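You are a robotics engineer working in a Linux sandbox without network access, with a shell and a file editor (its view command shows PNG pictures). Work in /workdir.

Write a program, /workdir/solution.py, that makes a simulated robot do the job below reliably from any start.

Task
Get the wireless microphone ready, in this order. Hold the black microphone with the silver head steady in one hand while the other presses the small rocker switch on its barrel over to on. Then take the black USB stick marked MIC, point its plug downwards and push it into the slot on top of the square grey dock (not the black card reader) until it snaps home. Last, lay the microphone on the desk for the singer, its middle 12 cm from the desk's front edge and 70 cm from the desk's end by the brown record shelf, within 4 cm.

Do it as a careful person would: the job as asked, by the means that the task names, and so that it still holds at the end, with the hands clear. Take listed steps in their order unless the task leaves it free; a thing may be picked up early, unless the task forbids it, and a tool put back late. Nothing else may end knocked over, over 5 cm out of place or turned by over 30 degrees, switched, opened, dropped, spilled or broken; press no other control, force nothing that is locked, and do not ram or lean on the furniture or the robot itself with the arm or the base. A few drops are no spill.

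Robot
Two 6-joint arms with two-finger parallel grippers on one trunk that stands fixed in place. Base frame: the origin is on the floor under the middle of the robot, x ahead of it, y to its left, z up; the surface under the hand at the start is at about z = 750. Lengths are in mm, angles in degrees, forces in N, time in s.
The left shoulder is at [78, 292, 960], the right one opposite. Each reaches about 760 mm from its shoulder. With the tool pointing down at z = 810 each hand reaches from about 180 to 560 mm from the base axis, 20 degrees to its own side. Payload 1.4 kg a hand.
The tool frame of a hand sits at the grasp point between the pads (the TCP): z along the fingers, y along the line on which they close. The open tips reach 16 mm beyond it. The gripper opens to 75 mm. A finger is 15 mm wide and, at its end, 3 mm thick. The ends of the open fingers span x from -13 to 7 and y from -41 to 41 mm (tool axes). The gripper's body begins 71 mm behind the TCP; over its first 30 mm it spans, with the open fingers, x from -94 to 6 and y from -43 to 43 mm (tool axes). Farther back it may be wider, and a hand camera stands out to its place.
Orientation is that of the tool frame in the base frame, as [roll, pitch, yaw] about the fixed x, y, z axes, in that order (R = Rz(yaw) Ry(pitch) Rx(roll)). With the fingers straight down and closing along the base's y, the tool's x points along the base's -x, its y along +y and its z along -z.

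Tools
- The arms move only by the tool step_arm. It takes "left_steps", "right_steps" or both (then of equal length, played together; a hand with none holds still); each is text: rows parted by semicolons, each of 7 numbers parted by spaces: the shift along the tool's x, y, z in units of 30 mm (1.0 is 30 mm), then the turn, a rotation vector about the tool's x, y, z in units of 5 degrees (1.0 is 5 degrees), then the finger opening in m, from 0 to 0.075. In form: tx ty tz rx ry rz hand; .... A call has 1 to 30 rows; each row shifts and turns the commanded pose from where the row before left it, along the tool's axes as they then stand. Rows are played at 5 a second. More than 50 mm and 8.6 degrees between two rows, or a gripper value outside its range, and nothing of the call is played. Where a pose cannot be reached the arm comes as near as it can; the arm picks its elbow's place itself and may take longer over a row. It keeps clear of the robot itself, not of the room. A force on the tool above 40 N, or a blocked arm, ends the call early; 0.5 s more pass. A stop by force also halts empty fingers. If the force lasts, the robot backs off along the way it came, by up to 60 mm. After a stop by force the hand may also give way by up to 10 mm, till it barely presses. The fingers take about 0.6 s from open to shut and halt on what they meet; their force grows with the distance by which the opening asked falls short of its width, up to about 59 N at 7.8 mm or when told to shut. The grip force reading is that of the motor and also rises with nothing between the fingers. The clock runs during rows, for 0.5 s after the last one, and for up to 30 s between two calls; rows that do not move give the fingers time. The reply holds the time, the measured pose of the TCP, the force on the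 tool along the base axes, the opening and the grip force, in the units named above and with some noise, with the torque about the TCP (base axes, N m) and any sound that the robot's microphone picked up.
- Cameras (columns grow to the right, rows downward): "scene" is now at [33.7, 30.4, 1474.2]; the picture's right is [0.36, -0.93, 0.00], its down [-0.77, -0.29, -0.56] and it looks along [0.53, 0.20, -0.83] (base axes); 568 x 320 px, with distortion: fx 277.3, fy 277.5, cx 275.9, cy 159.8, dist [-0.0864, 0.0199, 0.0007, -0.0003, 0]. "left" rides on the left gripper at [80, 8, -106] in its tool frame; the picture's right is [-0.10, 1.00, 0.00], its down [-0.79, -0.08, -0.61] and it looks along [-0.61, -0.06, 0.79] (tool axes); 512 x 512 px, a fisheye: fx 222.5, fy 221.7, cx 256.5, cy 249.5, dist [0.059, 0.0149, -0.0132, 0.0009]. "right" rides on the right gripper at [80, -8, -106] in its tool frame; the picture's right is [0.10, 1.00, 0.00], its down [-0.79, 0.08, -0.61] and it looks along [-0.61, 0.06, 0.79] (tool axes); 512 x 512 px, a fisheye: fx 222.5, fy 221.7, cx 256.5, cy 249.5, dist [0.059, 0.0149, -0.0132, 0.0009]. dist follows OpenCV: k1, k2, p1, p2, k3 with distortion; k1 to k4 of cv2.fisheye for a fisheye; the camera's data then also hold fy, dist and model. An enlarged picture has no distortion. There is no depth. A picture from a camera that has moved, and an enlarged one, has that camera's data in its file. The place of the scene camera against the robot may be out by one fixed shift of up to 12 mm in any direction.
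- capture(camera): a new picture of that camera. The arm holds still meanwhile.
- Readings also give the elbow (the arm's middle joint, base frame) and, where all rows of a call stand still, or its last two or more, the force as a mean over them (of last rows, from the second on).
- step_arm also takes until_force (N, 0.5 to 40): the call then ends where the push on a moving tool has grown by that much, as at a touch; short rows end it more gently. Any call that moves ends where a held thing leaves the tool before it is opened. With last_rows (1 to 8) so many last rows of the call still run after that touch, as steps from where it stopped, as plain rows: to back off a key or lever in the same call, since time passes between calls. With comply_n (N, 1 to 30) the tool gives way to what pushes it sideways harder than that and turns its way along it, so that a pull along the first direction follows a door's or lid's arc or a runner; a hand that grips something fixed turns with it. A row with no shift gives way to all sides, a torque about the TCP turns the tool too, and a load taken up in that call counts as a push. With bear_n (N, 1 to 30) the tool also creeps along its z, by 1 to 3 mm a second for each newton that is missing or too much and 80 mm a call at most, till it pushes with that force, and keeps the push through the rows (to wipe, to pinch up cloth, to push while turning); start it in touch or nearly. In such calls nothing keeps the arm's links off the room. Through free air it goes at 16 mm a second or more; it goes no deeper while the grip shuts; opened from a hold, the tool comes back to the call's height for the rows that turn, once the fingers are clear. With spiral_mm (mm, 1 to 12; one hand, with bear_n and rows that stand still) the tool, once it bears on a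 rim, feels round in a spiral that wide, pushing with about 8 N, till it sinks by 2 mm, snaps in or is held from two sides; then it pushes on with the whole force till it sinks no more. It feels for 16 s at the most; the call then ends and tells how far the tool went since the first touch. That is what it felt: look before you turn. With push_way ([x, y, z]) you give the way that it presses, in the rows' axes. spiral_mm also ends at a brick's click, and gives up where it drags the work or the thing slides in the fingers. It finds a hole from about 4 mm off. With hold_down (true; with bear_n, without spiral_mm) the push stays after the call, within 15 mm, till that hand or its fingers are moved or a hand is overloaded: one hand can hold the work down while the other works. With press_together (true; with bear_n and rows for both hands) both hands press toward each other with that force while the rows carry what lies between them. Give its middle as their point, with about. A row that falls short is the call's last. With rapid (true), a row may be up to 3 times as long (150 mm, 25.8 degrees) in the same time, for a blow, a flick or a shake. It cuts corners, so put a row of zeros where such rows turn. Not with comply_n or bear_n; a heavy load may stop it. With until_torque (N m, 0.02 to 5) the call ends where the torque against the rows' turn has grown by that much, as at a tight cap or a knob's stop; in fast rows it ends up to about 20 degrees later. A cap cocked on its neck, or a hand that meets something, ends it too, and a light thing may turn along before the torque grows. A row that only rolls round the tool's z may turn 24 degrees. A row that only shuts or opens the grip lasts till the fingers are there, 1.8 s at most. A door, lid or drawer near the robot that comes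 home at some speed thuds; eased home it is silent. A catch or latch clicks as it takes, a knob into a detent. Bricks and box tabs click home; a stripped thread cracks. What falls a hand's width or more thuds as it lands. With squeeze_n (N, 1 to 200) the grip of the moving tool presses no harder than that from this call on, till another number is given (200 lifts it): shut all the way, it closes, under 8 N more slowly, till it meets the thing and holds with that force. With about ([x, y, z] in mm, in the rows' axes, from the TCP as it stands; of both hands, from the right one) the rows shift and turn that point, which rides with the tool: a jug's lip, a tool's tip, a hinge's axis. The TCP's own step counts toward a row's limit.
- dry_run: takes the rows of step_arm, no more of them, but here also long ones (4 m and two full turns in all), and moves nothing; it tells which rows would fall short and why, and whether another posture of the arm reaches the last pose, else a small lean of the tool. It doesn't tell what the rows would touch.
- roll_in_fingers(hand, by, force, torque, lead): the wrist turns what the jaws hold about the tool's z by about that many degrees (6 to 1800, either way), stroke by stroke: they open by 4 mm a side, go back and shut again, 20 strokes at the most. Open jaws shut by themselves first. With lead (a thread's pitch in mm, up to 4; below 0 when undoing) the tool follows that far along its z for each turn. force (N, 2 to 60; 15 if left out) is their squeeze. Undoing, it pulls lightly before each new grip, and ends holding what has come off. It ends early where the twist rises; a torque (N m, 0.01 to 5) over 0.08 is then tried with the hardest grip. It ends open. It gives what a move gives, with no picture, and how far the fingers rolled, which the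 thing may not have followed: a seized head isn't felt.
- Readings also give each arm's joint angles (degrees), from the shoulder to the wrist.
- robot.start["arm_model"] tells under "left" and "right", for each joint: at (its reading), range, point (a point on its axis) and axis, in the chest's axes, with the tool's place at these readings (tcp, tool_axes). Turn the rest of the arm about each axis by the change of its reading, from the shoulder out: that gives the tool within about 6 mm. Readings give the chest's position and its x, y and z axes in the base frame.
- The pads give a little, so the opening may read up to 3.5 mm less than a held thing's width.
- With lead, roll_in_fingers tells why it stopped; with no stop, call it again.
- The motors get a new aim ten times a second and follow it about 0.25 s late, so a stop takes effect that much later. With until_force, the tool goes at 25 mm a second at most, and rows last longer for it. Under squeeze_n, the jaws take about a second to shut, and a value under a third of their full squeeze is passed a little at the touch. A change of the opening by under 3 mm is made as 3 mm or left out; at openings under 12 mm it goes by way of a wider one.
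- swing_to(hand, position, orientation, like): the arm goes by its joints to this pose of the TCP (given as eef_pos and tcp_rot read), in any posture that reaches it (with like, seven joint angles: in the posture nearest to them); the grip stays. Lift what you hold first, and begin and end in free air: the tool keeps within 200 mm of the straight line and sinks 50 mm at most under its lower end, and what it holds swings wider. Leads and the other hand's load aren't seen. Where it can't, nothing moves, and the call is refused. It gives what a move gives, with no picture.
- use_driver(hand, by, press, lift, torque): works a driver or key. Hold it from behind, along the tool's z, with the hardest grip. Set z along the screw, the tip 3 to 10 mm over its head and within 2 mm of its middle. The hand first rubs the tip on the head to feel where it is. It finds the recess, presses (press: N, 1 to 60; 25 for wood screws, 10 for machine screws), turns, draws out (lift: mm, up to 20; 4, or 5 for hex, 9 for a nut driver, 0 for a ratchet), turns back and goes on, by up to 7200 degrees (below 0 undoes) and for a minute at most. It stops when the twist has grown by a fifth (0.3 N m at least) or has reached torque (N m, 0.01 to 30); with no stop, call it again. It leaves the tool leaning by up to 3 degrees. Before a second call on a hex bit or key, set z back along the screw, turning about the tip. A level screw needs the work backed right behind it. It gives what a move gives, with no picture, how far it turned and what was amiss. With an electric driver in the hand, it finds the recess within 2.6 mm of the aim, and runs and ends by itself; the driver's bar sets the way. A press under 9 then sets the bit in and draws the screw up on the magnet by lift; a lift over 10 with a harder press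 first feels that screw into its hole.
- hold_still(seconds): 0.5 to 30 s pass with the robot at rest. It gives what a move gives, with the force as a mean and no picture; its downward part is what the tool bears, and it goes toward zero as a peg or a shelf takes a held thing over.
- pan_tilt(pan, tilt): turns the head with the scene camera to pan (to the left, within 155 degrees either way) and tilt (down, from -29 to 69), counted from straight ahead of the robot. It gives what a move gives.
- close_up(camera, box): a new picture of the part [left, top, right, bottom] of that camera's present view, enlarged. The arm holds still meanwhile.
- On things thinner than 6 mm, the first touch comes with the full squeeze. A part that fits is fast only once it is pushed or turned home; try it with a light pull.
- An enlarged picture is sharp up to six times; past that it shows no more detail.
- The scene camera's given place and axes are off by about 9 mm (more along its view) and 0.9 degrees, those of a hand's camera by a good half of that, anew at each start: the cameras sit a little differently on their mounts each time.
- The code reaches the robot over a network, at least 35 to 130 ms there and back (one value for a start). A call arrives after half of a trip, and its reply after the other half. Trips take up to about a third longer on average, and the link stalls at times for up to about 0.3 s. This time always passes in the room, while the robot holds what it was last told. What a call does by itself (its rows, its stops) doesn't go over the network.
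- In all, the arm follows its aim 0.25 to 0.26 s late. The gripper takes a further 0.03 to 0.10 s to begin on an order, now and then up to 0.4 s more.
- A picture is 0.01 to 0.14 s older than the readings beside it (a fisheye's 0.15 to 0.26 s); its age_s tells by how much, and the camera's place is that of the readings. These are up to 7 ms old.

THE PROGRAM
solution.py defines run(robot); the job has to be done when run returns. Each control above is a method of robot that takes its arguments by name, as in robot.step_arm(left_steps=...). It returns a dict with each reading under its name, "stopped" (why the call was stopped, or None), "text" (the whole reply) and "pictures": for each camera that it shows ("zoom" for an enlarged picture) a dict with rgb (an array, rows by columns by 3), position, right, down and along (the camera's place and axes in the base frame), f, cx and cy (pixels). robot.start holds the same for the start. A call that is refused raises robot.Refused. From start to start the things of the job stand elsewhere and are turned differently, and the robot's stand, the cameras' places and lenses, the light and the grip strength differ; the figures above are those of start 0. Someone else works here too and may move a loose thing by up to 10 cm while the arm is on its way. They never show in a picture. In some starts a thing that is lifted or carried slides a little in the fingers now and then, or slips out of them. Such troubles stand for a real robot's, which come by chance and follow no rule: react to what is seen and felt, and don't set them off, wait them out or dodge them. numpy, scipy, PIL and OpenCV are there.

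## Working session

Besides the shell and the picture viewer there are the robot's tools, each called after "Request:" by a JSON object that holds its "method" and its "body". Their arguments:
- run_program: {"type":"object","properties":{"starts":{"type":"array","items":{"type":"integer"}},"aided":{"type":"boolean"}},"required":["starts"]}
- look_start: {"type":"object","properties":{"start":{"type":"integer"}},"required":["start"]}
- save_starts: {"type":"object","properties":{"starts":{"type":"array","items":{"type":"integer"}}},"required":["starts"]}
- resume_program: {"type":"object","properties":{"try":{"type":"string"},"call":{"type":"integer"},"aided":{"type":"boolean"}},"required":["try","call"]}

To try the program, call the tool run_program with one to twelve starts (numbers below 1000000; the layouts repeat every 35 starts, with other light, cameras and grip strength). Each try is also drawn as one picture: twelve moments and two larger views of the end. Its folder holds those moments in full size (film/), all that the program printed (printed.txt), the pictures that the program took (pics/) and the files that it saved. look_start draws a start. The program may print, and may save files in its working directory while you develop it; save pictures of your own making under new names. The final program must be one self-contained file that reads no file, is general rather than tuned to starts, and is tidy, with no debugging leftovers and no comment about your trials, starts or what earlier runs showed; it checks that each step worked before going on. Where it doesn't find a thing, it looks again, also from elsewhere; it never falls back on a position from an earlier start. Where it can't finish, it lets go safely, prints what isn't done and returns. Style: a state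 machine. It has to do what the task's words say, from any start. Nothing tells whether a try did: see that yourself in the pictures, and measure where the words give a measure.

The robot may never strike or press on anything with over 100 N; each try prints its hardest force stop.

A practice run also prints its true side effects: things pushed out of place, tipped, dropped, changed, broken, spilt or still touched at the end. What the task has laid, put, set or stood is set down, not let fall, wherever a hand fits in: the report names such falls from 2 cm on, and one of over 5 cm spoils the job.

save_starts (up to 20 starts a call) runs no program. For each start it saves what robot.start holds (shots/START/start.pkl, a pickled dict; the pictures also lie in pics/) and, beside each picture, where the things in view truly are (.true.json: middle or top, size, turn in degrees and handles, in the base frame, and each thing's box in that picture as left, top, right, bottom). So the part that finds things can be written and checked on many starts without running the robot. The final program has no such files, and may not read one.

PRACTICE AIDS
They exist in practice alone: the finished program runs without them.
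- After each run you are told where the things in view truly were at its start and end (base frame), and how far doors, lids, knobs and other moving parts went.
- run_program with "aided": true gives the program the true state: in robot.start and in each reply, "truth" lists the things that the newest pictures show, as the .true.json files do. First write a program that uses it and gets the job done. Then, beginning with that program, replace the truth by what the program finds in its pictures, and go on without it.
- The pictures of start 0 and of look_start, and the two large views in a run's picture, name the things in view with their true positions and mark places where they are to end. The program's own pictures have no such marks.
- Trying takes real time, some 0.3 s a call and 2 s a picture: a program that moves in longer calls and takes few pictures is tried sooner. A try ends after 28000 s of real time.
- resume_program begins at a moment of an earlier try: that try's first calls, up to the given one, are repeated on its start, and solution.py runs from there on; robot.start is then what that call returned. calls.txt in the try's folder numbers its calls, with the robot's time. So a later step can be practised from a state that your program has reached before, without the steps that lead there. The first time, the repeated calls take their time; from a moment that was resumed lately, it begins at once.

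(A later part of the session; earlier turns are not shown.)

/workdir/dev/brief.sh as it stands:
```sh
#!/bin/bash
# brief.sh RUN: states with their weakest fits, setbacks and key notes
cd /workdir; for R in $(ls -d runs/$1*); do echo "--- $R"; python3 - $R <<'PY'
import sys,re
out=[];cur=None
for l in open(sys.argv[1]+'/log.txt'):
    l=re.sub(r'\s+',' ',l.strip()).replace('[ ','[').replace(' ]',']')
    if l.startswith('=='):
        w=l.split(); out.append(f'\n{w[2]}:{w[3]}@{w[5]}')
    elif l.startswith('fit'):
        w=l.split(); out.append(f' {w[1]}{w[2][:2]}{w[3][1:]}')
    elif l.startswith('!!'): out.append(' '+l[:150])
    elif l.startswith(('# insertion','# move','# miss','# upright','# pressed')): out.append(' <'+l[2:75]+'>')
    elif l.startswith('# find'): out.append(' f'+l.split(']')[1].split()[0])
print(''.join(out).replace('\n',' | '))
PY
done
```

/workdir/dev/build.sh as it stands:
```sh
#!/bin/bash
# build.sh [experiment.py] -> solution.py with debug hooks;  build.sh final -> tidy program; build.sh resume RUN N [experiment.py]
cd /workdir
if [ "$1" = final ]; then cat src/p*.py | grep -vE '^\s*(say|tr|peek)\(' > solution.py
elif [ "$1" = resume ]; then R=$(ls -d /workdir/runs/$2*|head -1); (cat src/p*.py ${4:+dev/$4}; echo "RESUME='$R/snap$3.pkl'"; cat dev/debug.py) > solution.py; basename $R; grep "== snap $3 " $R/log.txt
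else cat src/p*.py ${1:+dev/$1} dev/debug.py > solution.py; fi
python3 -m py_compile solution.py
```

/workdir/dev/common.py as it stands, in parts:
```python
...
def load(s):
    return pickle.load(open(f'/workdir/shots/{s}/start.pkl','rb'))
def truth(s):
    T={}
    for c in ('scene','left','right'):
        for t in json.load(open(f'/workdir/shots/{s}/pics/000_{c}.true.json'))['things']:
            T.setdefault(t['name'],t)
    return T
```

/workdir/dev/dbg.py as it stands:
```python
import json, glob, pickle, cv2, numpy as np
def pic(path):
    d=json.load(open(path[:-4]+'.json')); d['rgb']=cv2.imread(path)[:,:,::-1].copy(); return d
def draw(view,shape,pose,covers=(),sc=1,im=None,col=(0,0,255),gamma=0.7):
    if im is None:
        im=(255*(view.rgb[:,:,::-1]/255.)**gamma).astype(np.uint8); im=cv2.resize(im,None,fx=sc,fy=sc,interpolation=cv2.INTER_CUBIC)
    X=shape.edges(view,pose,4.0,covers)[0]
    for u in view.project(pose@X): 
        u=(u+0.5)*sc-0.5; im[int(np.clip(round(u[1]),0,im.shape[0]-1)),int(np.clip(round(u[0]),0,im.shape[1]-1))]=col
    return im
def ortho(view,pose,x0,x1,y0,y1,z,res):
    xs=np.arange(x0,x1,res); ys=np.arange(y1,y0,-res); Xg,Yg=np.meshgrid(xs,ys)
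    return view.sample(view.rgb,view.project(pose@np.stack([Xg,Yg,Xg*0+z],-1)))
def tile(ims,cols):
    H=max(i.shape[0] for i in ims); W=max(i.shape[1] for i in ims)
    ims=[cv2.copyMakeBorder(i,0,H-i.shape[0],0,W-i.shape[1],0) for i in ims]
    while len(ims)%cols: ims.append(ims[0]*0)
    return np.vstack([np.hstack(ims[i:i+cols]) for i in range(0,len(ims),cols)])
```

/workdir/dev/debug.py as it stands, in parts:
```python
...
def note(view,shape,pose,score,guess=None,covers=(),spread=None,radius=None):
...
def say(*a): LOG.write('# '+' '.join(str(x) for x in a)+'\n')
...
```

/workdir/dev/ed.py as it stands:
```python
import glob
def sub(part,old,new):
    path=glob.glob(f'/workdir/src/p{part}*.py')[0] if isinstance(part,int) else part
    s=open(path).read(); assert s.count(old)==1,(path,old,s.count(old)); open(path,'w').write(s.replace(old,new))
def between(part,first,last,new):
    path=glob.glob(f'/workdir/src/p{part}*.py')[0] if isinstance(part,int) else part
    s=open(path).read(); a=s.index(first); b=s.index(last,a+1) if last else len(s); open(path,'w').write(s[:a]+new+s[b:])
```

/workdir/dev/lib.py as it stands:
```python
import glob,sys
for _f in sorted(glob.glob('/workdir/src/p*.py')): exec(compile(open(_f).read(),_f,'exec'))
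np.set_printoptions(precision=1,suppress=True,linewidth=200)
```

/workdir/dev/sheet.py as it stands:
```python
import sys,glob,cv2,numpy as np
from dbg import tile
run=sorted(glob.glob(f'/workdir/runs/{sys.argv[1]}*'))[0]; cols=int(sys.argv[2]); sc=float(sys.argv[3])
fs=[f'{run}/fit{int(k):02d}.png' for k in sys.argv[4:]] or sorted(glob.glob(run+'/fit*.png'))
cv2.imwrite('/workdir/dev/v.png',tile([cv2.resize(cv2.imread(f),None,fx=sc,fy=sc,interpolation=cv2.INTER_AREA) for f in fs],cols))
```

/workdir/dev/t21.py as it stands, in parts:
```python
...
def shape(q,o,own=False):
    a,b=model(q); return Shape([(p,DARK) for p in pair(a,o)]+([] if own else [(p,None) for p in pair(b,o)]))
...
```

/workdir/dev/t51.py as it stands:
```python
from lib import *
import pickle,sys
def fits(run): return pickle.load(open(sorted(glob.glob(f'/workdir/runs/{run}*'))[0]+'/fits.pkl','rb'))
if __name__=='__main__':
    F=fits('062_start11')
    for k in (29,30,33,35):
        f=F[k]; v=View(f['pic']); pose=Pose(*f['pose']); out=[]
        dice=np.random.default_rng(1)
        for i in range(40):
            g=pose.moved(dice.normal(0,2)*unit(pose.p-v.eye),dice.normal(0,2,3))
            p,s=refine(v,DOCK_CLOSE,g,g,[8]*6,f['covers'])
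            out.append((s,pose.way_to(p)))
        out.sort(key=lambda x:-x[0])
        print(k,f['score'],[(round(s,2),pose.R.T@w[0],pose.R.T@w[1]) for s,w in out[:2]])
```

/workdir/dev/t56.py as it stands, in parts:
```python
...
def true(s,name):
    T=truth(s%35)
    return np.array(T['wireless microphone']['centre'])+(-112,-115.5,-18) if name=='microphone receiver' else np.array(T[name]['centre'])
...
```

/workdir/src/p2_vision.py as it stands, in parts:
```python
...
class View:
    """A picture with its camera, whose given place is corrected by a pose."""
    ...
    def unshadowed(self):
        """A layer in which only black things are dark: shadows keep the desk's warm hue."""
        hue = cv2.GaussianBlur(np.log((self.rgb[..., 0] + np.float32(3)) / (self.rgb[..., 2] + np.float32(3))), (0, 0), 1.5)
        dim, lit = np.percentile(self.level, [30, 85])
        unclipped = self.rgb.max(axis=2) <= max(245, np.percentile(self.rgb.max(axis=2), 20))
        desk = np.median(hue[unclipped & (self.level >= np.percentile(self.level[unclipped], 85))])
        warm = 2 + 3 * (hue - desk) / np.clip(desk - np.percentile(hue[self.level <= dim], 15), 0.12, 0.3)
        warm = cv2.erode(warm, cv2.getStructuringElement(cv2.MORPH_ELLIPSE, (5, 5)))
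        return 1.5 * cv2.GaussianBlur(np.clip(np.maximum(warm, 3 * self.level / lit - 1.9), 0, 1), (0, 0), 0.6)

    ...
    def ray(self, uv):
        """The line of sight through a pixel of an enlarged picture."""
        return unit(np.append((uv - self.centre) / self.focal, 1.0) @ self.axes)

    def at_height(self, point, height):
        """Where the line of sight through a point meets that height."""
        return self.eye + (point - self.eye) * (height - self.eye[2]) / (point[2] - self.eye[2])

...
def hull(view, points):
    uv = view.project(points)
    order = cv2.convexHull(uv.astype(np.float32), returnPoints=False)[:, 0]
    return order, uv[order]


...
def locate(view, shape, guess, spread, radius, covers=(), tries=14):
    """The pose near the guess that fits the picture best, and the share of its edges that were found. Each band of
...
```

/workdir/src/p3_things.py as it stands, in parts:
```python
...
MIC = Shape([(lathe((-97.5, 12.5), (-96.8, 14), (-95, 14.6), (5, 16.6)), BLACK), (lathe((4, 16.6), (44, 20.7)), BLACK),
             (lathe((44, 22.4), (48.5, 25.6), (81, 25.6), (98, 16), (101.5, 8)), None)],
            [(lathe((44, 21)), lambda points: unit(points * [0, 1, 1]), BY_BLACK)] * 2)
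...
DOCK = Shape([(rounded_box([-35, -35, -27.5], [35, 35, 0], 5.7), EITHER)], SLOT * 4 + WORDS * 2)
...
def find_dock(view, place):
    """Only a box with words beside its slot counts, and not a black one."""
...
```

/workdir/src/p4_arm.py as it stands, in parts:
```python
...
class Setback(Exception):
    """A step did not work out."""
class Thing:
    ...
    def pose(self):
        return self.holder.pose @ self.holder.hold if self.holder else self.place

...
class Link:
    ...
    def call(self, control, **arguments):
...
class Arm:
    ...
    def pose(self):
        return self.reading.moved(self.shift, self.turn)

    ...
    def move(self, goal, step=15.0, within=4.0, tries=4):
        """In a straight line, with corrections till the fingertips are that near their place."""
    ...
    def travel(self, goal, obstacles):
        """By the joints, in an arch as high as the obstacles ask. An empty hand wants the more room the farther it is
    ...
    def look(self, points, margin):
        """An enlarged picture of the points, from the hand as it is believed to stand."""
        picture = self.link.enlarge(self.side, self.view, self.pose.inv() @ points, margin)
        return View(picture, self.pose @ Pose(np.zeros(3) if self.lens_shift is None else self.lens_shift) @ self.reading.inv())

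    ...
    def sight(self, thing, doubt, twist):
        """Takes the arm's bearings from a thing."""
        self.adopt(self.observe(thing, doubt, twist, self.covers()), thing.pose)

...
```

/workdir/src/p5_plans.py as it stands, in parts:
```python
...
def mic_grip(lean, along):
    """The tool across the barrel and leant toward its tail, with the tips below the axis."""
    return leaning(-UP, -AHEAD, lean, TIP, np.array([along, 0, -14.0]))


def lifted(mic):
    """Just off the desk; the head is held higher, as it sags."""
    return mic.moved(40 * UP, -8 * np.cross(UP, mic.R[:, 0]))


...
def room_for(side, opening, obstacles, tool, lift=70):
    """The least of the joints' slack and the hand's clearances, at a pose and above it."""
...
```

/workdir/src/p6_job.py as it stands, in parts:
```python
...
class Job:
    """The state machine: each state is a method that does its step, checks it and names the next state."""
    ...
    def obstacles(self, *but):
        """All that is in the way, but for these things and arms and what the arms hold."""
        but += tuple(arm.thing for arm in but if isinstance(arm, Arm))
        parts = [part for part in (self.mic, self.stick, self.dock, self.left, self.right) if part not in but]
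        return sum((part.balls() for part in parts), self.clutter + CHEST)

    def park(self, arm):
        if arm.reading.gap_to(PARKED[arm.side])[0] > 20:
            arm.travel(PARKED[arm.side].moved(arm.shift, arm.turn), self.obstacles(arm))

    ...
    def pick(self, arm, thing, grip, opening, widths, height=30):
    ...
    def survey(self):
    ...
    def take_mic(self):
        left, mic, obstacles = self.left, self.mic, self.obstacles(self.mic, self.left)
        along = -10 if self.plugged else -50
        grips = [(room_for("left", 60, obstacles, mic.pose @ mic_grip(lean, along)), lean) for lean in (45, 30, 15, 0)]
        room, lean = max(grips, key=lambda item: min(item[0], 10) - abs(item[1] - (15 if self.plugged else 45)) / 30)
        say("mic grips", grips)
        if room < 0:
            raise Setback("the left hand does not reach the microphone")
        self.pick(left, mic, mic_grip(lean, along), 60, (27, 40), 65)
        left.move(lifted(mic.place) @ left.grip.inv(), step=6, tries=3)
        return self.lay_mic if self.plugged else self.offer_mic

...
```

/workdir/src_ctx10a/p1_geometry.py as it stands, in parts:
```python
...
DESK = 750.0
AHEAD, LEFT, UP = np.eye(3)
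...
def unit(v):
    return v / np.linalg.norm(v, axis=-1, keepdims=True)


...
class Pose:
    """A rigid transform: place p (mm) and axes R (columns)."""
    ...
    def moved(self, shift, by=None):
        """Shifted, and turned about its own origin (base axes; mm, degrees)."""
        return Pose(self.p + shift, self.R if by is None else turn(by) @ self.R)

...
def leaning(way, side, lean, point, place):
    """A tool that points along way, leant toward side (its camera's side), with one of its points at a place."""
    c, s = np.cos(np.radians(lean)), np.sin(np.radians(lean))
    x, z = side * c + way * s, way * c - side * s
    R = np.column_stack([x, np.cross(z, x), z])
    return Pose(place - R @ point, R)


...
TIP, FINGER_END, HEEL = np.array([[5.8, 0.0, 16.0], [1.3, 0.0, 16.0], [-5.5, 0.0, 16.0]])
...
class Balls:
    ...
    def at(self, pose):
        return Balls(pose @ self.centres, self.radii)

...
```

View /workdir/dev/v.png

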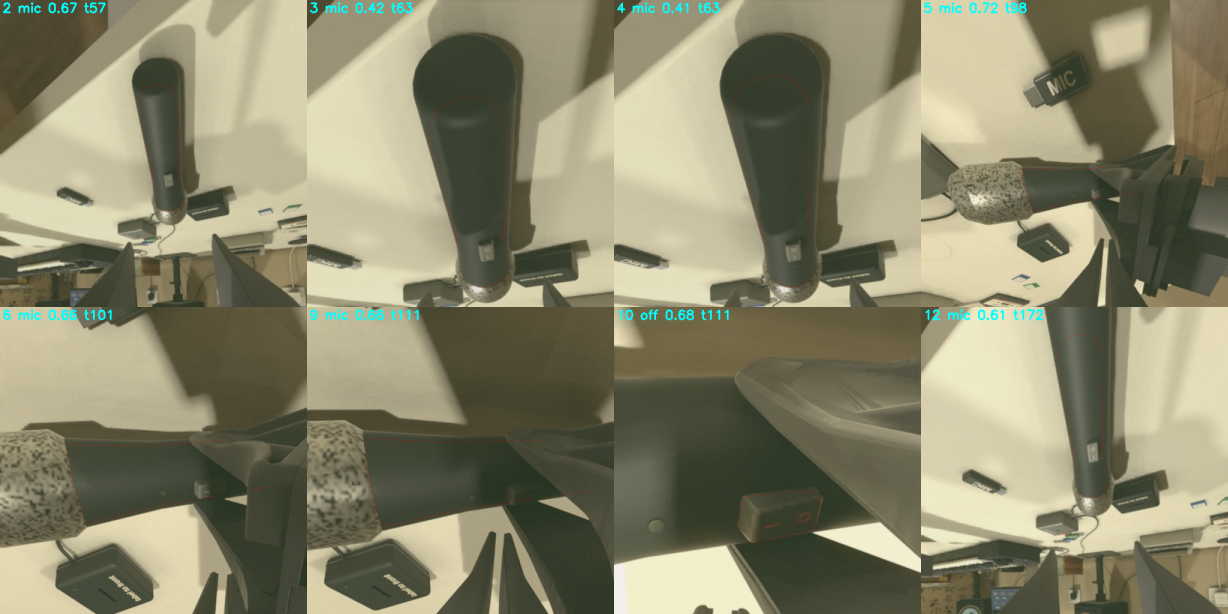

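```bash
cd /workdir/dev && cat > t64.py <<'EOF'
from t51 import *
from dbg import tile
F=fits('067_start38'); ims=[]
for k in (2,3,5,9):
    v=View(F[k]['pic'])
    hue=cv2.GaussianBlur(np.log((v.rgb[...,0]+np.float32(3))/(v.rgb[...,2]+np.float32(3))),(0,0),1.5)
    ims+=[cv2.cvtColor(np.clip(x,0,255).astype(np.uint8),cv2.COLOR_GRAY2BGR) for x in (v.layers[1]*170,hue*400+60)]
    print(k,np.percentile(v.level,[30,85]),np.percentile(hue,[5,15,50,85]))
cv2.imwrite('v.png',cv2.resize(tile(ims,4),None,fx=.55,fy=.55,interpolation=cv2.INTER_AREA))
EOF
python3 t64.py
```

```text
2 [ 7.8 13.6] [0.2 0.3 0.3 0.6]
3 [ 8.6 13.6] [0.2 0.2 0.3 0.3]
5 [ 7.4 13.6] [0.2 0.3 0.3 0.6]
9 [ 6.3 11.9] [0.2 0.3 0.3 0.6]
```

View /workdir/dev/v.png

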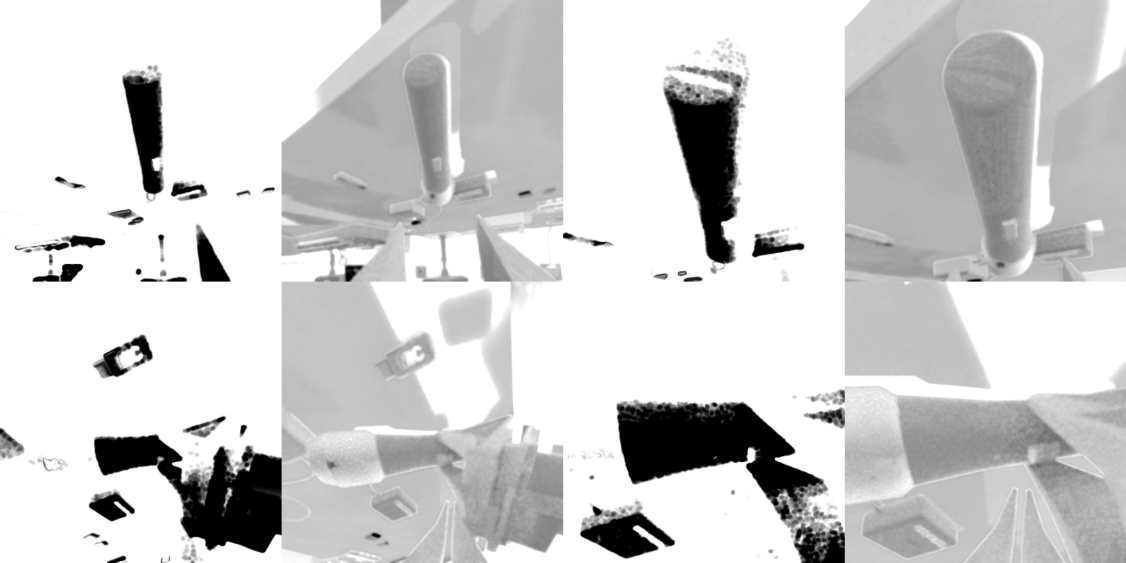

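```bash
cd /workdir/dev && cat > t65.py <<'EOF'
from t51 import *
import os
seen=set()
for R in sorted(glob.glob('/workdir/runs/06[0-9]_*'))[::-1]:
    st=R.split('start')[-1]
    if st in seen or not os.path.exists(R+'/fits.pkl'): continue
    F=[f for f in pickle.load(open(R+'/fits.pkl','rb')) if f['name']=='mic']
    if len(F)<5: continue
    seen.add(st); out=[]
    for f in (F[1],[f for f in F if f['radius']==25][0] if any(f['radius']==25 for f in F) else F[0]):
        v=View(f['pic']); p=Pose(*f['pose'])
        hue=cv2.GaussianBlur(np.log((v.rgb[...,0]+np.float32(3))/(v.rgb[...,2]+np.float32(3))),(0,0),1.5)
        m=np.zeros(hue.shape,np.uint8)
        for pts,_ in MIC.solids[:2]: cv2.fillConvexPoly(m,hull(v,p@pts)[1].astype(np.int32),1)
        c=np.zeros_like(m)
        for pts in list(f['covers'])+[p@MIC.solids[2][0]]: cv2.fillConvexPoly(c,hull(v,pts)[1].astype(np.int32),1)
        c=cv2.dilate(c,np.ones((15,15)))
        inn=(cv2.erode(m,np.ones((13,13)))>0)&(c==0); ring=(cv2.dilate(m,np.ones((61,61)))>0)&(cv2.dilate(m,np.ones((13,13)))==0)&(c==0)
        dim,lit=np.percentile(v.level,[30,85]); unclipped=v.rgb.max(axis=2)<=max(245,np.percentile(v.rgb.max(axis=2),20))
        desk=np.median(hue[unclipped&(v.level>=np.percentile(v.level[unclipped],85))]); black=np.percentile(hue[v.level<=dim],15)
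        sh=ring&(v.level<0.75*lit)
        q=lambda a,ps:'/'.join(str(int(round(100*x))) for x in np.percentile(a,ps)) if len(a)>50 else '-'
        out.append(f'blk{100*(black-desk):4.0f} bar {q(hue[inn]-desk,[50,90]):8} L{q(v.level[inn]/lit,[50,95]):6} sh {q(hue[sh]-desk,[25,60]):7} L{q(v.level[sh]/lit,[25]):3}')
    print(f'{st:3}',' | '.join(out))
EOF
python3 t65.py
```

```text
57  blk -14 bar -14/-12  L47/59  sh 4/13    L51  | blk -22 bar -19/-11  L46/53  sh -7/10   L50 
56  blk -14 bar -15/-12  L46/52  sh 0/15    L50  | blk -17 bar -16/-8   L43/51  sh 2/20    L53 
38  blk  -9 bar -9/-5    L43/51  sh -4/6    L41  | blk -11 bar -9/2     L49/59  sh -3/9    L45 
34  blk -19 bar -20/-15  L45/57  sh -2/2    L50  | blk -21 bar -17/-8   L50/58  sh -19/-3  L45 
33  blk -13 bar -13/-10  L47/58  sh 10/16   L50  | blk -16 bar -14/-5   L50/61  sh -13/13  L46 
32  blk -16 bar -15/-12  L49/56  sh -10/12  L49  | blk -20 bar -17/-11  L54/66  sh -16/15  L52 
31  blk -17 bar -17/-14  L48/55  sh 0/10    L51  | blk -21 bar -18/-14  L50/59  sh -8/11   L52 
30  blk -16 bar -16/-13  L49/54  sh -1/11   L54  | blk -17 bar -17/-12  L51/63  sh -11/12  L49 
29  blk -16 bar -17/-14  L46/55  sh 0/7     L51  | blk -18 bar -15/-8   L50/58  sh -8/12   L49 
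28  blk -20 bar -20/-15  L47/56  sh -1/4    L50  | blk -19 bar -17/-11  L50/57  sh -6/12   L50 
25  blk -17 bar -18/-14  L48/55  sh 1/10    L53  | blk -22 bar -21/-15  L47/57  sh -12/10  L49 
22  blk -15 bar -16/-12  L46/57  sh 0/11    L49  | blk -22 bar -21/-11  L46/51  sh -8/11   L52 
21  blk -16 bar -17/-14  L48/56  sh -1/9    L53  | blk -22 bar -21/-12  L47/53  sh -6/11   L53 
27  blk -13 bar -13/-10  L46/55  sh 3/15    L50  | blk -20 bar -19/-11  L45/57  sh -5/19   L54 
26  blk -16 bar -16/-13  L43/53  sh -1/1    L51  | blk -23 bar -22/-11  L41/50  sh -9/10   L45 
24  blk -17 bar -18/-15  L49/56  sh 3/11    L54  | blk -24 bar -20/-15  L55/67  sh -20/10  L53 
23  blk -15 bar -15/-13  L46/61  sh 4/12    L51  | blk -17 bar -15/-6   L49/56  sh -9/15   L48 
6   blk -13 bar -13/-10  L45/58  sh 1/16    L50  | blk -18 bar -17/-6   L45/52  sh -12/19  L50 
20  blk -18 bar -18/-15  L49/61  sh -2/9    L53  | blk -22 bar -19/-9   L50/57  sh -20/4   L47 
19  blk -16 bar -15/-12  L44/60  sh 1/6     L48  | blk -19 bar -17/-9   L48/56  sh -8/9    L48 
18  blk -12 bar -14/-12  L47/52  sh 0/14    L53  | blk -17 bar -15/-9   L51/61  sh -5/6    L49 
16  blk -16 bar -18/-14  L46/61  sh 0/5     L52  | blk -20 bar -19/-17  L50/58  sh -13/-4  L48 
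15  blk -18 bar -18/-15  L48/59  sh 2/9     L52  | blk -25 bar -22/-15  L48/55  sh -18/1   L48 
14  blk -17 bar -17/-14  L50/56  sh 3/12    L54  | blk -23 bar -19/-15  L53/65  sh -14/12  L52 
11  blk -16 bar -15/-13  L47/61  sh 3/11    L50  | blk -24 bar -24/-14  L47/58  sh 9/12    L54 
9   blk -17 bar -19/-15  L48/61  sh 2/10    L52  | blk -19 bar -16/-10  L51/60  sh -2/13   L53 
8   blk -13 bar -13/-10  L47/53  sh 6/18    L52  | blk -18 bar -17/-13  L51/61  sh -7/19   L54 
7   blk -16 bar -17/-14  L45/57  sh -2/9    L51  | blk -23 bar -19/-15  L46/57  sh -11/7   L46 
4   blk -17 bar -17/-14  L46/57  sh 2/5     L52  | blk -20 bar -19/-15  L49/58  sh -11/-4  L49 
3   blk -14 bar -14/-12  L46/59  sh 2/14    L50  | blk -19 bar -16/-6   L50/58  sh -14/8   L46 
12  blk -18 bar -18/-15  L48/55  sh 2/10    L53  | blk -24 bar -21/-13  L47/53  sh -8/15   L55 
```

```bash
cd /workdir/dev && cat > t66.py <<'EOF'
from t51 import *
import os,multiprocessing as mp
cv2.setNumThreads(1)
OFF=float(sys.argv[1])
def new(self):
    hue = cv2.GaussianBlur(np.log((self.rgb[..., 0] + np.float32(3)) / (self.rgb[..., 2] + np.float32(3))), (0, 0), 1.5)
    dim, lit = np.percentile(self.level, [30, 85])
    unclipped = self.rgb.max(axis=2) <= max(245, np.percentile(self.rgb.max(axis=2), 20))
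    desk = np.median(hue[unclipped & (self.level >= np.percentile(self.level[unclipped], 85))])
    span=np.clip(desk - np.percentile(hue[self.level <= dim], 15), 0.06, 0.3)
    warm = 0.5 + (hue - desk + min(span/2, span-OFF)) / (max(span,0.12)/3)
    warm = cv2.erode(warm.astype(np.float32), cv2.getStructuringElement(cv2.MORPH_ELLIPSE, (5, 5)))
    return 1.5 * cv2.GaussianBlur(np.clip(np.maximum(warm, 3 * self.level / lit - 1.9), 0, 1), (0, 0), 0.6)
View.unshadowed=new
def one(R):
    F=[f for f in pickle.load(open(R+'/fits.pkl','rb')) if f['name']=='mic']; out=[]
    for f in F[:7]:
        v=View(f['pic']); g=Pose(*f['guess']); p,s=locate(v,MIC,g,f['spread'],f['radius'],f['covers'])
        d=np.linalg.norm(p.p-f['pose'][0]); out.append((f['score'],s,d))
    return os.path.basename(R),out
Rs=[R for R in sorted(glob.glob('/workdir/runs/06[4-7]_*')) if os.path.exists(R+'/fits.pkl')]
res=mp.Pool(2).map(one,Rs); A=np.array([x for n,o in res if '38' not in n for x in o]); print('mean old/new',A[:,:2].mean(0)*100,'min',A[:,:2].min(0)*100)
for n,o in res:
    if any(d>3 or abs(a-b)>0.07 for a,b,d in o): print(n,' '.join(f'{a:.2f}>{b:.2f}/{d:.0f}' for a,b,d in o))
EOF
export OMP_NUM_THREADS=1 OPENBLAS_NUM_THREADS=1; python3 t66.py 0.085; python3 t66.py 0.105
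```

```text
mean old/new [89.2 78.4] min [64.  59.4]
064_start21 0.97>0.96/2 0.91>0.96/0 0.93>0.64/1 0.93>0.74/0 0.91>0.74/0 0.89>0.75/0 0.92>0.79/1
064_start22 0.98>0.97/4 0.81>0.89/0 0.98>0.98/3 0.76>0.90/1 0.87>0.65/1 0.84>0.60/0 0.89>0.66/0
064_start23 0.97>0.95/5 0.76>0.83/0 0.90>0.70/1 0.90>0.77/0 0.86>0.70/0 0.89>0.76/0 0.90>0.73/0
064_start24 0.95>0.95/0 0.94>0.94/0 0.95>0.73/1 0.94>0.68/0 0.93>0.73/0 0.92>0.74/0 0.94>0.73/0
064_start25 0.95>0.93/3 0.93>0.94/0 0.83>0.69/3 0.87>0.71/0 0.85>0.78/0 0.86>0.78/0 0.88>0.79/0
064_start26 0.98>0.93/7 0.76>0.77/0 0.92>0.68/1 0.91>0.68/0 0.89>0.70/0 0.84>0.70/0 0.92>0.70/0
064_start27 0.97>0.97/3 0.70>0.82/9 0.89>0.69/4 0.89>0.72/1 0.91>0.75/0 0.87>0.73/0 0.93>0.74/0
066_start21 0.98>0.98/1 0.96>0.96/1 0.95>0.67/0 0.93>0.74/0 0.91>0.74/0 0.88>0.74/0 0.93>0.77/0
066_start22 0.97>0.98/2 0.82>0.84/1 0.97>0.97/3 0.86>0.88/1 0.97>0.95/3 0.86>0.90/1 0.95>0.93/3
066_start25 0.97>0.97/0 0.94>0.94/0 0.83>0.68/0 0.87>0.72/0 0.86>0.80/0 0.86>0.78/0 0.73>0.65/0
066_start28 0.98>0.98/0 0.88>0.88/0 0.91>0.77/0 0.89>0.79/0 0.86>0.66/0 0.85>0.67/0 0.91>0.73/0
066_start29 0.98>0.98/3 0.90>0.91/0 0.84>0.71/0 0.85>0.76/0 0.84>0.66/0 0.83>0.67/0 0.90>0.73/1
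066_start30 0.97>0.97/2 0.93>0.94/0 0.94>0.77/2 0.92>0.77/1 0.90>0.73/0 0.95>0.77/0 0.93>0.73/0
066_start31 0.98>0.98/1 0.94>0.94/0 0.89>0.72/2 0.90>0.74/0 0.87>0.70/0 0.92>0.78/0 0.92>0.74/0
067_start32 0.97>0.97/4 0.64>0.65/1 0.87>0.90/0 0.89>0.66/1 0.91>0.67/0 0.87>0.68/0 0.89>0.72/0
067_start33 0.97>0.98/4 0.77>0.84/1 0.88>0.64/2 0.89>0.68/0 0.87>0.68/0 0.86>0.67/0 0.90>0.68/0
067_start34 0.91>0.93/2 0.78>0.78/0 0.84>0.61/3 0.86>0.64/0 0.83>0.59/0 0.81>0.63/0 0.81>0.60/2
067_start38 0.67>0.91/28 0.42>0.62/3 0.41>0.64/14 0.72>0.44/10 0.66>0.61/13 0.66>0.61/12 0.61>0.96/36
067_start56 0.97>0.98/2 0.79>0.85/1 0.88>0.67/2 0.85>0.68/0 0.88>0.71/0 0.85>0.71/0 0.90>0.74/1
067_start57 0.96>0.97/4 0.81>0.82/1 0.93>0.78/0 0.89>0.77/0 0.87>0.69/0 0.89>0.73/0 0.89>0.72/0
mean old/new [89.2 78.5] min [64.  59.4]
064_start21 0.97>0.92/8 0.91>0.95/2 0.93>0.66/3 0.93>0.74/0 0.91>0.74/0 0.89>0.75/0 0.92>0.79/1
064_start22 0.98>0.93/8 0.81>0.94/2 0.98>0.95/8 0.76>0.89/2 0.87>0.69/3 0.84>0.60/0 0.89>0.66/0
064_start23 0.97>0.92/12 0.76>0.94/1 0.90>0.67/4 0.90>0.79/3 0.86>0.72/2 0.89>0.76/0 0.90>0.74/2
064_start24 0.95>0.94/3 0.94>0.97/1 0.95>0.74/2 0.94>0.68/0 0.93>0.73/0 0.92>0.74/0 0.94>0.73/0
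064_start25 0.95>0.93/6 0.93>0.93/2 0.83>0.65/6 0.87>0.71/0 0.85>0.78/0 0.86>0.78/0 0.88>0.79/0
064_start26 0.98>0.85/9 0.76>0.91/1 0.92>0.68/3 0.91>0.68/0 0.89>0.70/0 0.84>0.70/0 0.92>0.70/0
064_start27 0.97>0.95/7 0.70>0.88/8 0.89>0.67/6 0.89>0.71/1 0.91>0.75/0 0.87>0.73/0 0.93>0.74/0
066_start21 0.98>0.96/4 0.96>0.94/2 0.95>0.68/1 0.93>0.74/0 0.91>0.74/0 0.88>0.74/0 0.93>0.77/0
066_start22 0.97>0.95/5 0.82>0.92/2 0.97>0.90/6 0.86>0.90/2 0.97>0.90/6 0.86>0.90/2 0.95>0.88/5
066_start25 0.97>0.97/3 0.94>0.94/2 0.83>0.66/4 0.87>0.72/0 0.86>0.80/0 0.86>0.78/0 0.73>0.65/1
066_start28 0.98>0.97/3 0.88>0.89/0 0.91>0.72/3 0.89>0.79/1 0.86>0.66/0 0.85>0.67/0 0.91>0.74/1
066_start29 0.98>0.94/6 0.90>0.96/3 0.84>0.68/4 0.85>0.77/2 0.84>0.65/2 0.83>0.67/0 0.90>0.71/2
066_start30 0.97>0.94/5 0.93>0.95/2 0.94>0.76/5 0.92>0.73/2 0.90>0.74/1 0.95>0.78/0 0.93>0.74/2
066_start31 0.98>0.98/4 0.94>0.93/2 0.89>0.69/4 0.90>0.74/0 0.87>0.70/0 0.92>0.78/0 0.92>0.74/0
067_start32 0.97>0.98/6 0.64>0.93/8 0.87>0.95/2 0.89>0.66/5 0.91>0.67/0 0.87>0.67/0 0.89>0.72/0
067_start33 0.97>0.96/7 0.77>0.86/2 0.88>0.66/6 0.89>0.72/3 0.87>0.69/1 0.86>0.69/1 0.90>0.70/2
067_start34 0.91>0.94/5 0.78>0.81/1 0.84>0.63/3 0.86>0.64/0 0.83>0.59/0 0.81>0.63/0 0.81>0.60/2
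067_start38 0.67>0.86/30 0.42>0.49/4 0.41>0.59/10 0.72>0.46/20 0.66>0.55/16 0.66>0.61/14 0.61>0.95/43
067_start56 0.97>0.97/5 0.79>0.91/2 0.88>0.65/4 0.85>0.68/3 0.88>0.73/1 0.85>0.71/0 0.90>0.77/3
067_start57 0.96>0.96/9 0.81>0.80/3 0.93>0.76/2 0.89>0.77/0 0.87>0.69/0 0.89>0.73/0 0.89>0.72/0
```

```bash
cd /workdir; for R in runs/06[2467]_*; do echo -n "${R##*_start}:"; grep -A2 "^# touched" $R/log.txt | grep -oE " l n.* o(2[7-9]|3[0-9])\.[0-9]/[0-9.]+" | grep -oE "o[0-9.]+/[0-9.]+$" | awk 'NR%2==1' | tr '\n' ' '; done; echo; grep -h "^# touch " runs/06[467]*/log.txt | awk '{printf "%s ",$3}'
```

```text
11:o31.7/51.0 14:o31.6/58.1 15:o31.6/57.8 16:o31.6/56.3 18:o31.6/59.4 19:o31.7/58.8 20:o31.7/56.0 o34.5/56.0 6:o32.0/60.0 21:o31.5/53.4 22:o31.7/58.1 23:o31.7/54.3 o34.6/54.2 24:o31.7/57.2 25:o31.5/60.1 26:o31.7/53.4 27:o31.8/57.4 21:o31.5/53.6 22:o32.0/58.9 o34.7/58.7 25:o31.7/59.8 28:o31.7/56.6 29:o31.7/57.0 30:o31.6/59.8 31:o31.8/56.6 32:o31.7/52.1 33:o32.0/51.5 34:o31.8/52.7 38:o32.6/51.9 o33.9/51.9 o33.9/51.6 56:o31.7/54.3 57:o31.8/58.9 
-1.2 3.7 1.2 3.2 2.2 0.5 3.1 4.9 3.0 1.5 -0.2 4.7 5.1 -0.2 3.1 2.9 4.2 4.5 4.1 5.1 4.8 4.2 5.2 4.7 9.3 0.3 4.2 1.3 6.7 4.8 2.9 -0.3 3.6 3.2 -0.2 3.8 2.1 1.7 3.8 4.2 3.5 4.7 0.3 3.8 3.4 4.7 2.4 2.3 2.7 3.9 -0.2 2.5 3.1 4.3 1.9 2.4 3.4 4.0 1.4 1.6 5.6 1.2 3.1 4.5 3.1 0.8 5.7 4.5 5.0 3.8 3.5 7.1 2.9 6.5 16.7 18.3 21.1 20.3 18.2 4.0 4.3 3.4 5.3 3.8 3.6 4.0 
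```

```bash
cd /workdir/dev && cat > /tmp/ed1.py <<'EOF'
from ed import *
sub(2,'''        warm = 2 + 3 * (hue - desk) / np.clip(desk - np.percentile(hue[self.level <= dim], 15), 0.12, 0.3)
''','''        span = np.clip(desk - np.percentile(hue[self.level <= dim], 15), 0.06, 0.3)
        warm = 0.5 + 3 * (hue - desk + min(span / 2, span - 0.085)) / max(span, 0.12)
''')
between(6,'        along = -10 if self.plugged else -50','        left.move(lifted(mic.place)','''        along, best_lean, widths = (-15, 15, (29, 39)) if self.plugged else (-65, 45, (29, 32.5))  # the barrel tapers
        grips = [(room_for("left", 60, obstacles, mic.pose @ mic_grip(lean, along)), lean) for lean in (45, 30, 15, 0)]
        room, lean = max(grips, key=lambda item: min(item[0], 10) - abs(item[1] - best_lean) / 30)
        say("mic grips", grips)
        if room < 0:
            raise Setback("the left hand does not reach the microphone")
        self.pick(left, mic, mic_grip(lean, along), 60, widths, 65)
''')
sub(5,'np.array([along, 0, -14.0]))','np.array([along + lean / 3, 0, -14.0]))')
EOF
PYTHONPATH=. python3 /tmp/ed1.py; cd ..; dev/brief.sh 062_start11 | cut -c1-600; ls runs/062_start11/pics | head -30
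```

```text
--- runs/062_start11
 | 0:clear_hands@0 | 1:survey@7 f0.56 f0.94 f0.97 f0.0 f0.51 f0.51 f0.55 f0.92 | 2:gauge_cameras@18 0ot.00 1ot.00 | 3:take_mic@30 2mi.98 3mi.77 | 4:offer_mic@42 4mi.89 5mi.90 6of.87 7on.39 | 5:press_switch@50 8mi.91 9of.74 10on.38 11mi.94 12of.71 13on.52 <pressed (2.0, 1.9) true [406.0, 65.0, 794.0] tilt 86 roll 6 yaw -73 sw [3> 14mi.92 15of.55 16on.84 | 6:return_mic@72 | 7:survey@88 f0.0 f0.93 f0.98 f0.0 f0.53 f0.52 f0.55 f0.92 | 8:take_stick@99 <insertion 20.0 180 30 room 16.716624259355463> 17st.95 18st.97 | 9:hand_over@114 19st.97 20ot.73 21ot.41 22ot.38 23ot.63 24ot.43 25ot.50 26ot.53 27o
000_left.json
000_left.png
000_right.json
000_right.png
000_scene.json
000_scene.png
012_scene.json
012_scene.png
013_zoom.json
013_zoom.png
014_zoom.json
014_zoom.png
015_zoom.json
015_zoom.png
017_zoom.json
017_zoom.png
018_zoom.json
018_zoom.png
020_zoom.json
020_zoom.png
021_zoom.json
021_zoom.png
023_zoom.json
023_zoom.png
027_zoom.json
027_zoom.png
033_zoom.json
033_zoom.png
043_zoom.json
043_zoom.png
```

```bash
cd /workdir; ls runs/062_start11/pics/*png | sed -n '28,48p' | xargs -n1 basename | tr '\n' ' '; sed -n '/snap 7 /,/snap 8 /p' runs/062_start11/log.txt | grep "^#" | cut -c1-150; python3 - <<'EOF'
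import cv2,numpy as np
a=cv2.imread('runs/062_start11/pics/012_scene.png'); b=cv2.imread('runs/062_start11/pics/015_zoom.png'); c=cv2.imread('runs/062_start11/fit02.png')
print(a.shape,b.shape)
h=420; r=lambda x:cv2.resize(x,(int(x.shape[1]*h/x.shape[0]),h))
cv2.imwrite('dev/v.png',np.hstack([r(a),r(b)]))
EOF
```

```text
116_zoom.png 117_zoom.png 118_zoom.png 119_zoom.png 121_zoom.png 122_zoom.png 123_zoom.png 125_zoom.png 129_zoom.png 132_zoom.png 147_zoom.png 150_zoom.png 151_zoom.png 157_zoom.png 158_zoom.png 162_zoom.png 163_zoom.png 176_zoom.png 179_zoom.png 184_zoom.png 186_zoom.png # find microphone [ 274. -436.  750.] 0.0 (array([ 324.2, -445.5,  771.5]), 132, 0)
# find microphone [532. 170. 750.] 0.93 (array([518.5, 150.5, 771.5]), -68, 0)
# find dock [595. -25. 750.] 0.98 (array([543.3, -16.9, 794.9]), -128, 22)
# find MIC stick [ 817. -520.  750.] 0.0 None
# find MIC stick [ 232. -484.  750.] 0.53 (array([ 218.9, -498.1,  754.5]), -132, 180)
# find MIC stick [ 253. -460.  750.] 0.52 (array([ 259.3, -456. ,  754.5]), -132, 180)
# find MIC stick [658.   8. 750.] 0.55 (array([639.3,  28.7, 754.5]), 162, 180)
# find MIC stick [397.  20. 750.] 0.92 (array([396.2,  17.3, 754.5]), -45, 0)
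# goal [365.3 -35.6 750. ]
(320, 568, 3) (319, 568, 3)
```

View /workdir/dev/v.png

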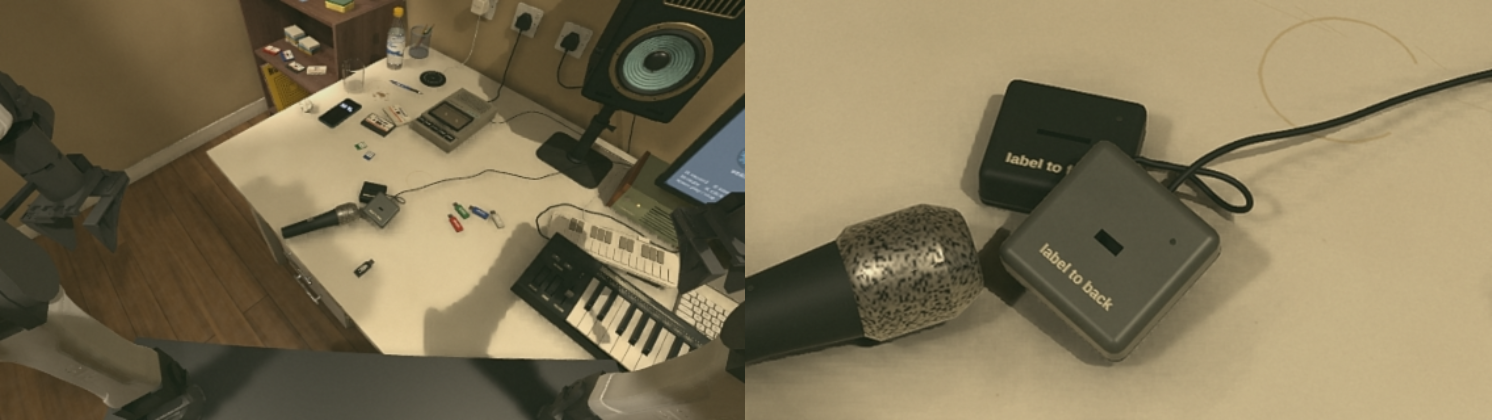

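```bash
cd /workdir; python3 - <<'EOF'
import json,glob
for f in glob.glob('runs/062_start11/pics/015_zoom.true.json')+glob.glob('shots/11/pics/*.true.json'):
    d=json.load(open(f)); d=d if isinstance(d,list) else d.get('things',d)
    for t in d:
        if any(w in t['name'] for w in ('dock','reader')): print(f[-20:],{k:v for k,v in t.items() if k!='box'})
EOF
grep -h "T dock" runs/062_start11/log.txt runs/063*start11/log.txt runs/060_start11/log.txt | tr '\n' ';' | cut -c1-1500
```

```text
/000_scene.true.json {'name': 'usb dock', 'centre': [522.0, -14.0, 780.0], 'size': [70.0, 70.0, 28.0], 'yaw': -130.0, 'tilt': 21, 'foot_top_z': [750.0, 810.0]}
/000_right.true.json {'name': 'usb dock', 'centre': [522.0, -14.0, 780.0], 'size': [70.0, 70.0, 28.0], 'yaw': -130.0, 'tilt': 21, 'foot_top_z': [750.0, 810.0]}
s/000_left.true.json {'name': 'usb dock', 'centre': [522.0, -14.0, 780.0], 'size': [70.0, 70.0, 28.0], 'yaw': -130.0, 'tilt': 21, 'foot_top_z': [750.0, 810.0]}
   T dock [522, -14, 780] yaw -130.0 tilt 21;   T dock [526, -19, 781] yaw -127.0 tilt 24;   T dock [527, -15, 780] yaw -129.0 tilt 20;   T dock [529, -20, 781] yaw -127.0 tilt 25;   T dock [529, -24, 780] yaw -129.0 tilt 30;   T dock [536, -20, 779] yaw -130.0 tilt 29;   T dock [543, -17, 779] yaw -130.0 tilt 29;   T dock [550, -14, 779] yaw -130.0 tilt 29;   T dock [558, -10, 779] yaw -131.0 tilt 29;   T dock [567, -8, 779] yaw -132.0 tilt 28;   T dock [572, -2, 779] yaw -133.0 tilt 28;   T dock [574, 5, 779] yaw -134.0 tilt 25;   T dock [567, 8, 777] yaw -138.0 tilt 25;   T dock [561, 11, 777] yaw -139.0 tilt 23;   T dock [553, 14, 776] yaw -138.0 tilt 22;   T dock [545, 13, 764] yaw -133.0 tilt 0;   T dock [522, -14, 780] yaw -130.0 tilt 21;   T dock [527, -15, 780] yaw -128.0 tilt 21;   T dock [533, -22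, 779] yaw -130.0 tilt 29;   T dock [536, -19, 779] yaw -132.0 tilt 29;   T dock [540, -20, 779] yaw -132.0 tilt 29;   T dock [544, -16, 779] yaw -134.0 tilt 29;   T dock [548, -14, 779] yaw -134.0 tilt 29;   T dock [552, -15, 779] yaw -133.0 tilt 29;   T dock [556, -14, 779] yaw -132.0 tilt 28;
```

```bash
cd /workdir/dev; python3 - <<'EOF'
from lib import *
import json
j=json.load(open('../runs/062_start11/pics/015_zoom.json')); j['rgb']=cv2.imread('../runs/062_start11/pics/015_zoom.png')[...,::-1]
v=View(j); at=lambda u,w,h: v.at_height(v.eye+v.ray(np.array([u,w]))*100,h)
for h in (768,772,776): print(h,[at(*uv,h)[:2] for uv in ((201,60),(306,79),(179,137))],at(179,155,750)[:2])
d,s=find_dock(v,np.array([560,-10,750.])); print(d.p,s,d.R[:,2]); print(d@np.array([(x,y,-27.5) for x in(-35,35) for y in(-35,35)]))
EOF
```

```text
768 [array([656.9,  31.2]), array([644.8, -34.9]), array([594.8,  41.4])] [594.8  41.6]
772 [array([653.4,  31. ]), array([641.4, -34.7]), array([591.7,  41.2])] [594.8  41.6]
776 [array([650. ,  30.9]), array([638. , -34.5]), array([588.5,  41. ])] [594.8  41.6]
[543.2 -17.  794.9] 0.9741319047383785 [-0.4  0.   0.9]
[[552.3  31.  766.2]
 [599.7 -13.8 791.7]
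 [510.9 -22.7 748.8]
 [558.3 -67.5 774.3]]
```

```bash
cd /workdir; python3 dev/sheet.py 062_start11 3 0.8 2 4 29
```

```text
(no output)
```

View /workdir/dev/v.png

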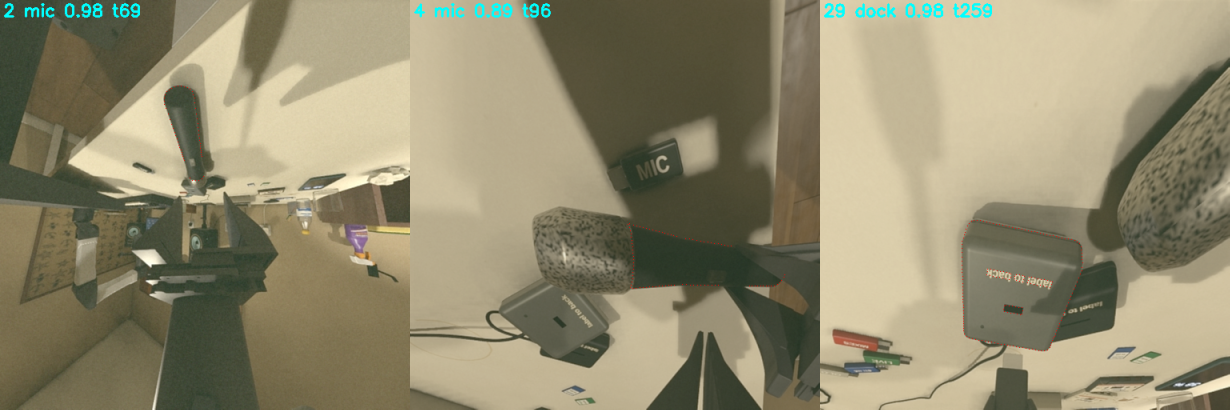

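```bash
cd /workdir; cat > dev/e30.py <<'EOF'
GOTO='level_dock'
def level_dock(self):
    right,dock=self.right,self.dock
    downhill=unit(dock.pose.R[:,2]*[1,1,0])
    def tool(at,h): return leaning(-UP,downhill,0,TIP,dock.pose.p*[1,1,0]+at*downhill+(DESK+h)*UP)
    right.asked_opening=26
    right.travel(tool(-62,110),self.obstacles(right))
    right.sight(dock,50,5)
    right.move(tool(-62,70),tries=2)
    right.sight(dock,12,1.5)
    right.move(tool(-62,30),step=6,tries=2)
    for at in (-45,-37,-29,-21,-13,-5):
        right.move(tool(at,30),step=3,tries=1)
        self.link.call('hold_still',seconds=0.5)
        v=right.look(dock.pose.p[None],70); note(v,DOCK,dock.pose,at)
        say(at,self.link.truth['usb dock'])
    right.move(right.pose.moved(60*UP-5*downhill))
    self.park(right)
    self.survey()
    return None
Job.level_dock=level_dock
EOF
dev/build.sh resume 062_start11 8 e30.py
```

```text
062_start11
== snap 8 take_stick call 99 t 160.4
```

Request:
{"method": "resume_program", "body": {"try": "062_start11", "call": 99, "aided": true}}

```text
start 11: the program crashed; ended at 428 s after 163 calls; force stops 0; side effects: receiver is still touched; picture: runs/068_start11/film.png
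truly, at the start (base frame, mm): wireless microphone middle [487.0, 137.0, 772.0], turned -135.0 degrees; microphone switch middle [481.0, 159.0, 787.0], turned to -10.0 degrees (shut -10.0, open 10.0); usb dock middle [522.0, -14.0, 780.0], turned -130.0 degrees; pitch wheel middle [347.0, -368.0, 790.0], turned to -0.0 degrees (shut -40.0, open 40.0); octave down button middle [390.0, -409.0, 807.0], slid to -0.0 (shut 0.0, open 2.0); modulation wheel middle [326.0, -389.0, 790.0], turned to -0.0 degrees (shut 0.0, open 80.0); octave up button middle [369.0, -431.0, 807.0], slid to -0.0 (shut 0.0, open 2.0); volume slider middle [303.0, -412.0, 813.0], slid to 22.0 (shut 0.0, open 44.0); midi keyboard power switch middle [347.0, -454.0, 808.0], turned to 10.0 degrees (shut -10.0, open 10.0); usb stick middle [526.0, -316.0, 754.0], turned -73.0 degrees; usb stick middle [510.0, -204.0, 754.0], turned -65.0 degrees; first octave c key middle [287.0, -442.0, 799.0], turned to -0.0 degrees (shut 0.0, open 3.0); usb stick middle [546.0, -270.0, 754.0], turned -35.0 degrees; usb stick middle [550.0, -224.0, 754.0], turned -57.0 degrees; first octave c sharp key middle [302.0, -473.0, 804.0], turned to -0.0 degrees (shut 0.0, open 3.0); first octave d key middle [270.0, -462.0, 799.0], turned to -0.0 degrees (shut 0.0, open 3.0)
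truly, at the end (base frame, mm): wireless microphone middle [499.0, 151.0, 772.0], turned -140.0 degrees; usb dock middle [574.0, 11.0, 780.0], turned -137.0 degrees; microphone receiver middle [561.0, 11.0, 814.0], turned -138.0 degrees; card reader middle [644.0, 35.0, 763.0], turned -114.0 degrees; memory card middle [740.0, 25.0, 751.0], turned -125.0 degrees; usb stick middle [510.0, -204.0, 754.0], turned -65.0 degrees; memory card middle [781.0, 51.0, 751.0], turned -150.0 degrees; usb stick middle [550.0, -224.0, 754.0], turned -57.0 degrees; usb stick middle [546.0, -270.0, 754.0], turned -35.0 degrees; tape eject key middle [783.0, -212.0, 792.0], slid to -0.0 (shut 0.0, open 2.0); tape stop key middle [803.0, -192.0, 792.0], slid to -0.0 (shut 0.0, open 2.0); tape forward key middle [823.0, -173.0, 792.0], slid to -0.0 (shut 0.0, open 2.0); cassette middle [877.0, 0.0, 755.0], turned -127.0 degrees; tape play key middle [843.0, -153.0, 792.0], slid to -0.0 (shut 0.0, open 2.0); usb stick middle [526.0, -316.0, 754.0], turned -73.0 degrees; tape rewind key middle [863.0, -133.0, 792.0], slid to -0.0 (shut 0.0, open 2.0)
truly, parts that move: microphone switch turns from -10 (shut) to 10 (open) degrees: -10 at the start, -10 to 10 on the way, 10 at the end; pitch wheel turns from -40 (shut) to 40 (open) degrees: -0 at the start, -0 to -0 on the way, -0 at the end; octave down button slides from 0 (shut) to 2 (open) mm: -0 at the start, -0 to -0 on the way, -0 at the end; modulation wheel turns from 0 (shut) to 80 (open) degrees: -0 at the start, -0 to -0 on the way, -0 at the end; octave up button slides from 0 (shut) to 2 (open) mm: -0 at the start, -0 to -0 on the way, -0 at the end; volume slider slides from 0 (shut) to 44 (open) mm: 22 at the start, 22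 to 22 on the way, 22 at the end; midi keyboard power switch turns from -10 (shut) to 10 (open) degrees: 10 at the start, 10 to 10 on the way, 10 at the end; first octave c key turns from 0 (shut) to 3 (open) degrees: -0 at the start, -0 to -0 on the way, -0 at the end
level_dock: the right arm cannot reach that far
enter_slot: the right hand does not see the dock where it should be
Traceback (most recent call last):
  File "solution.py", line 1756, in run
    try: _run(robot)
         ~~~~^^^^^^^
  File "solution.py", line 1648, in run
    state = state()
  File "solution.py", line 1740, in g
    try: return f(self)
                ~^^^^^^
  File "solution.py", line 1619, in recover
    self.waiting = not self.waiting and self.setbacks <= MOST_SETBACKS
                       ^^^^^^^^^^^^
AttributeError: 'Job' object has no attribute 'waiting'
```

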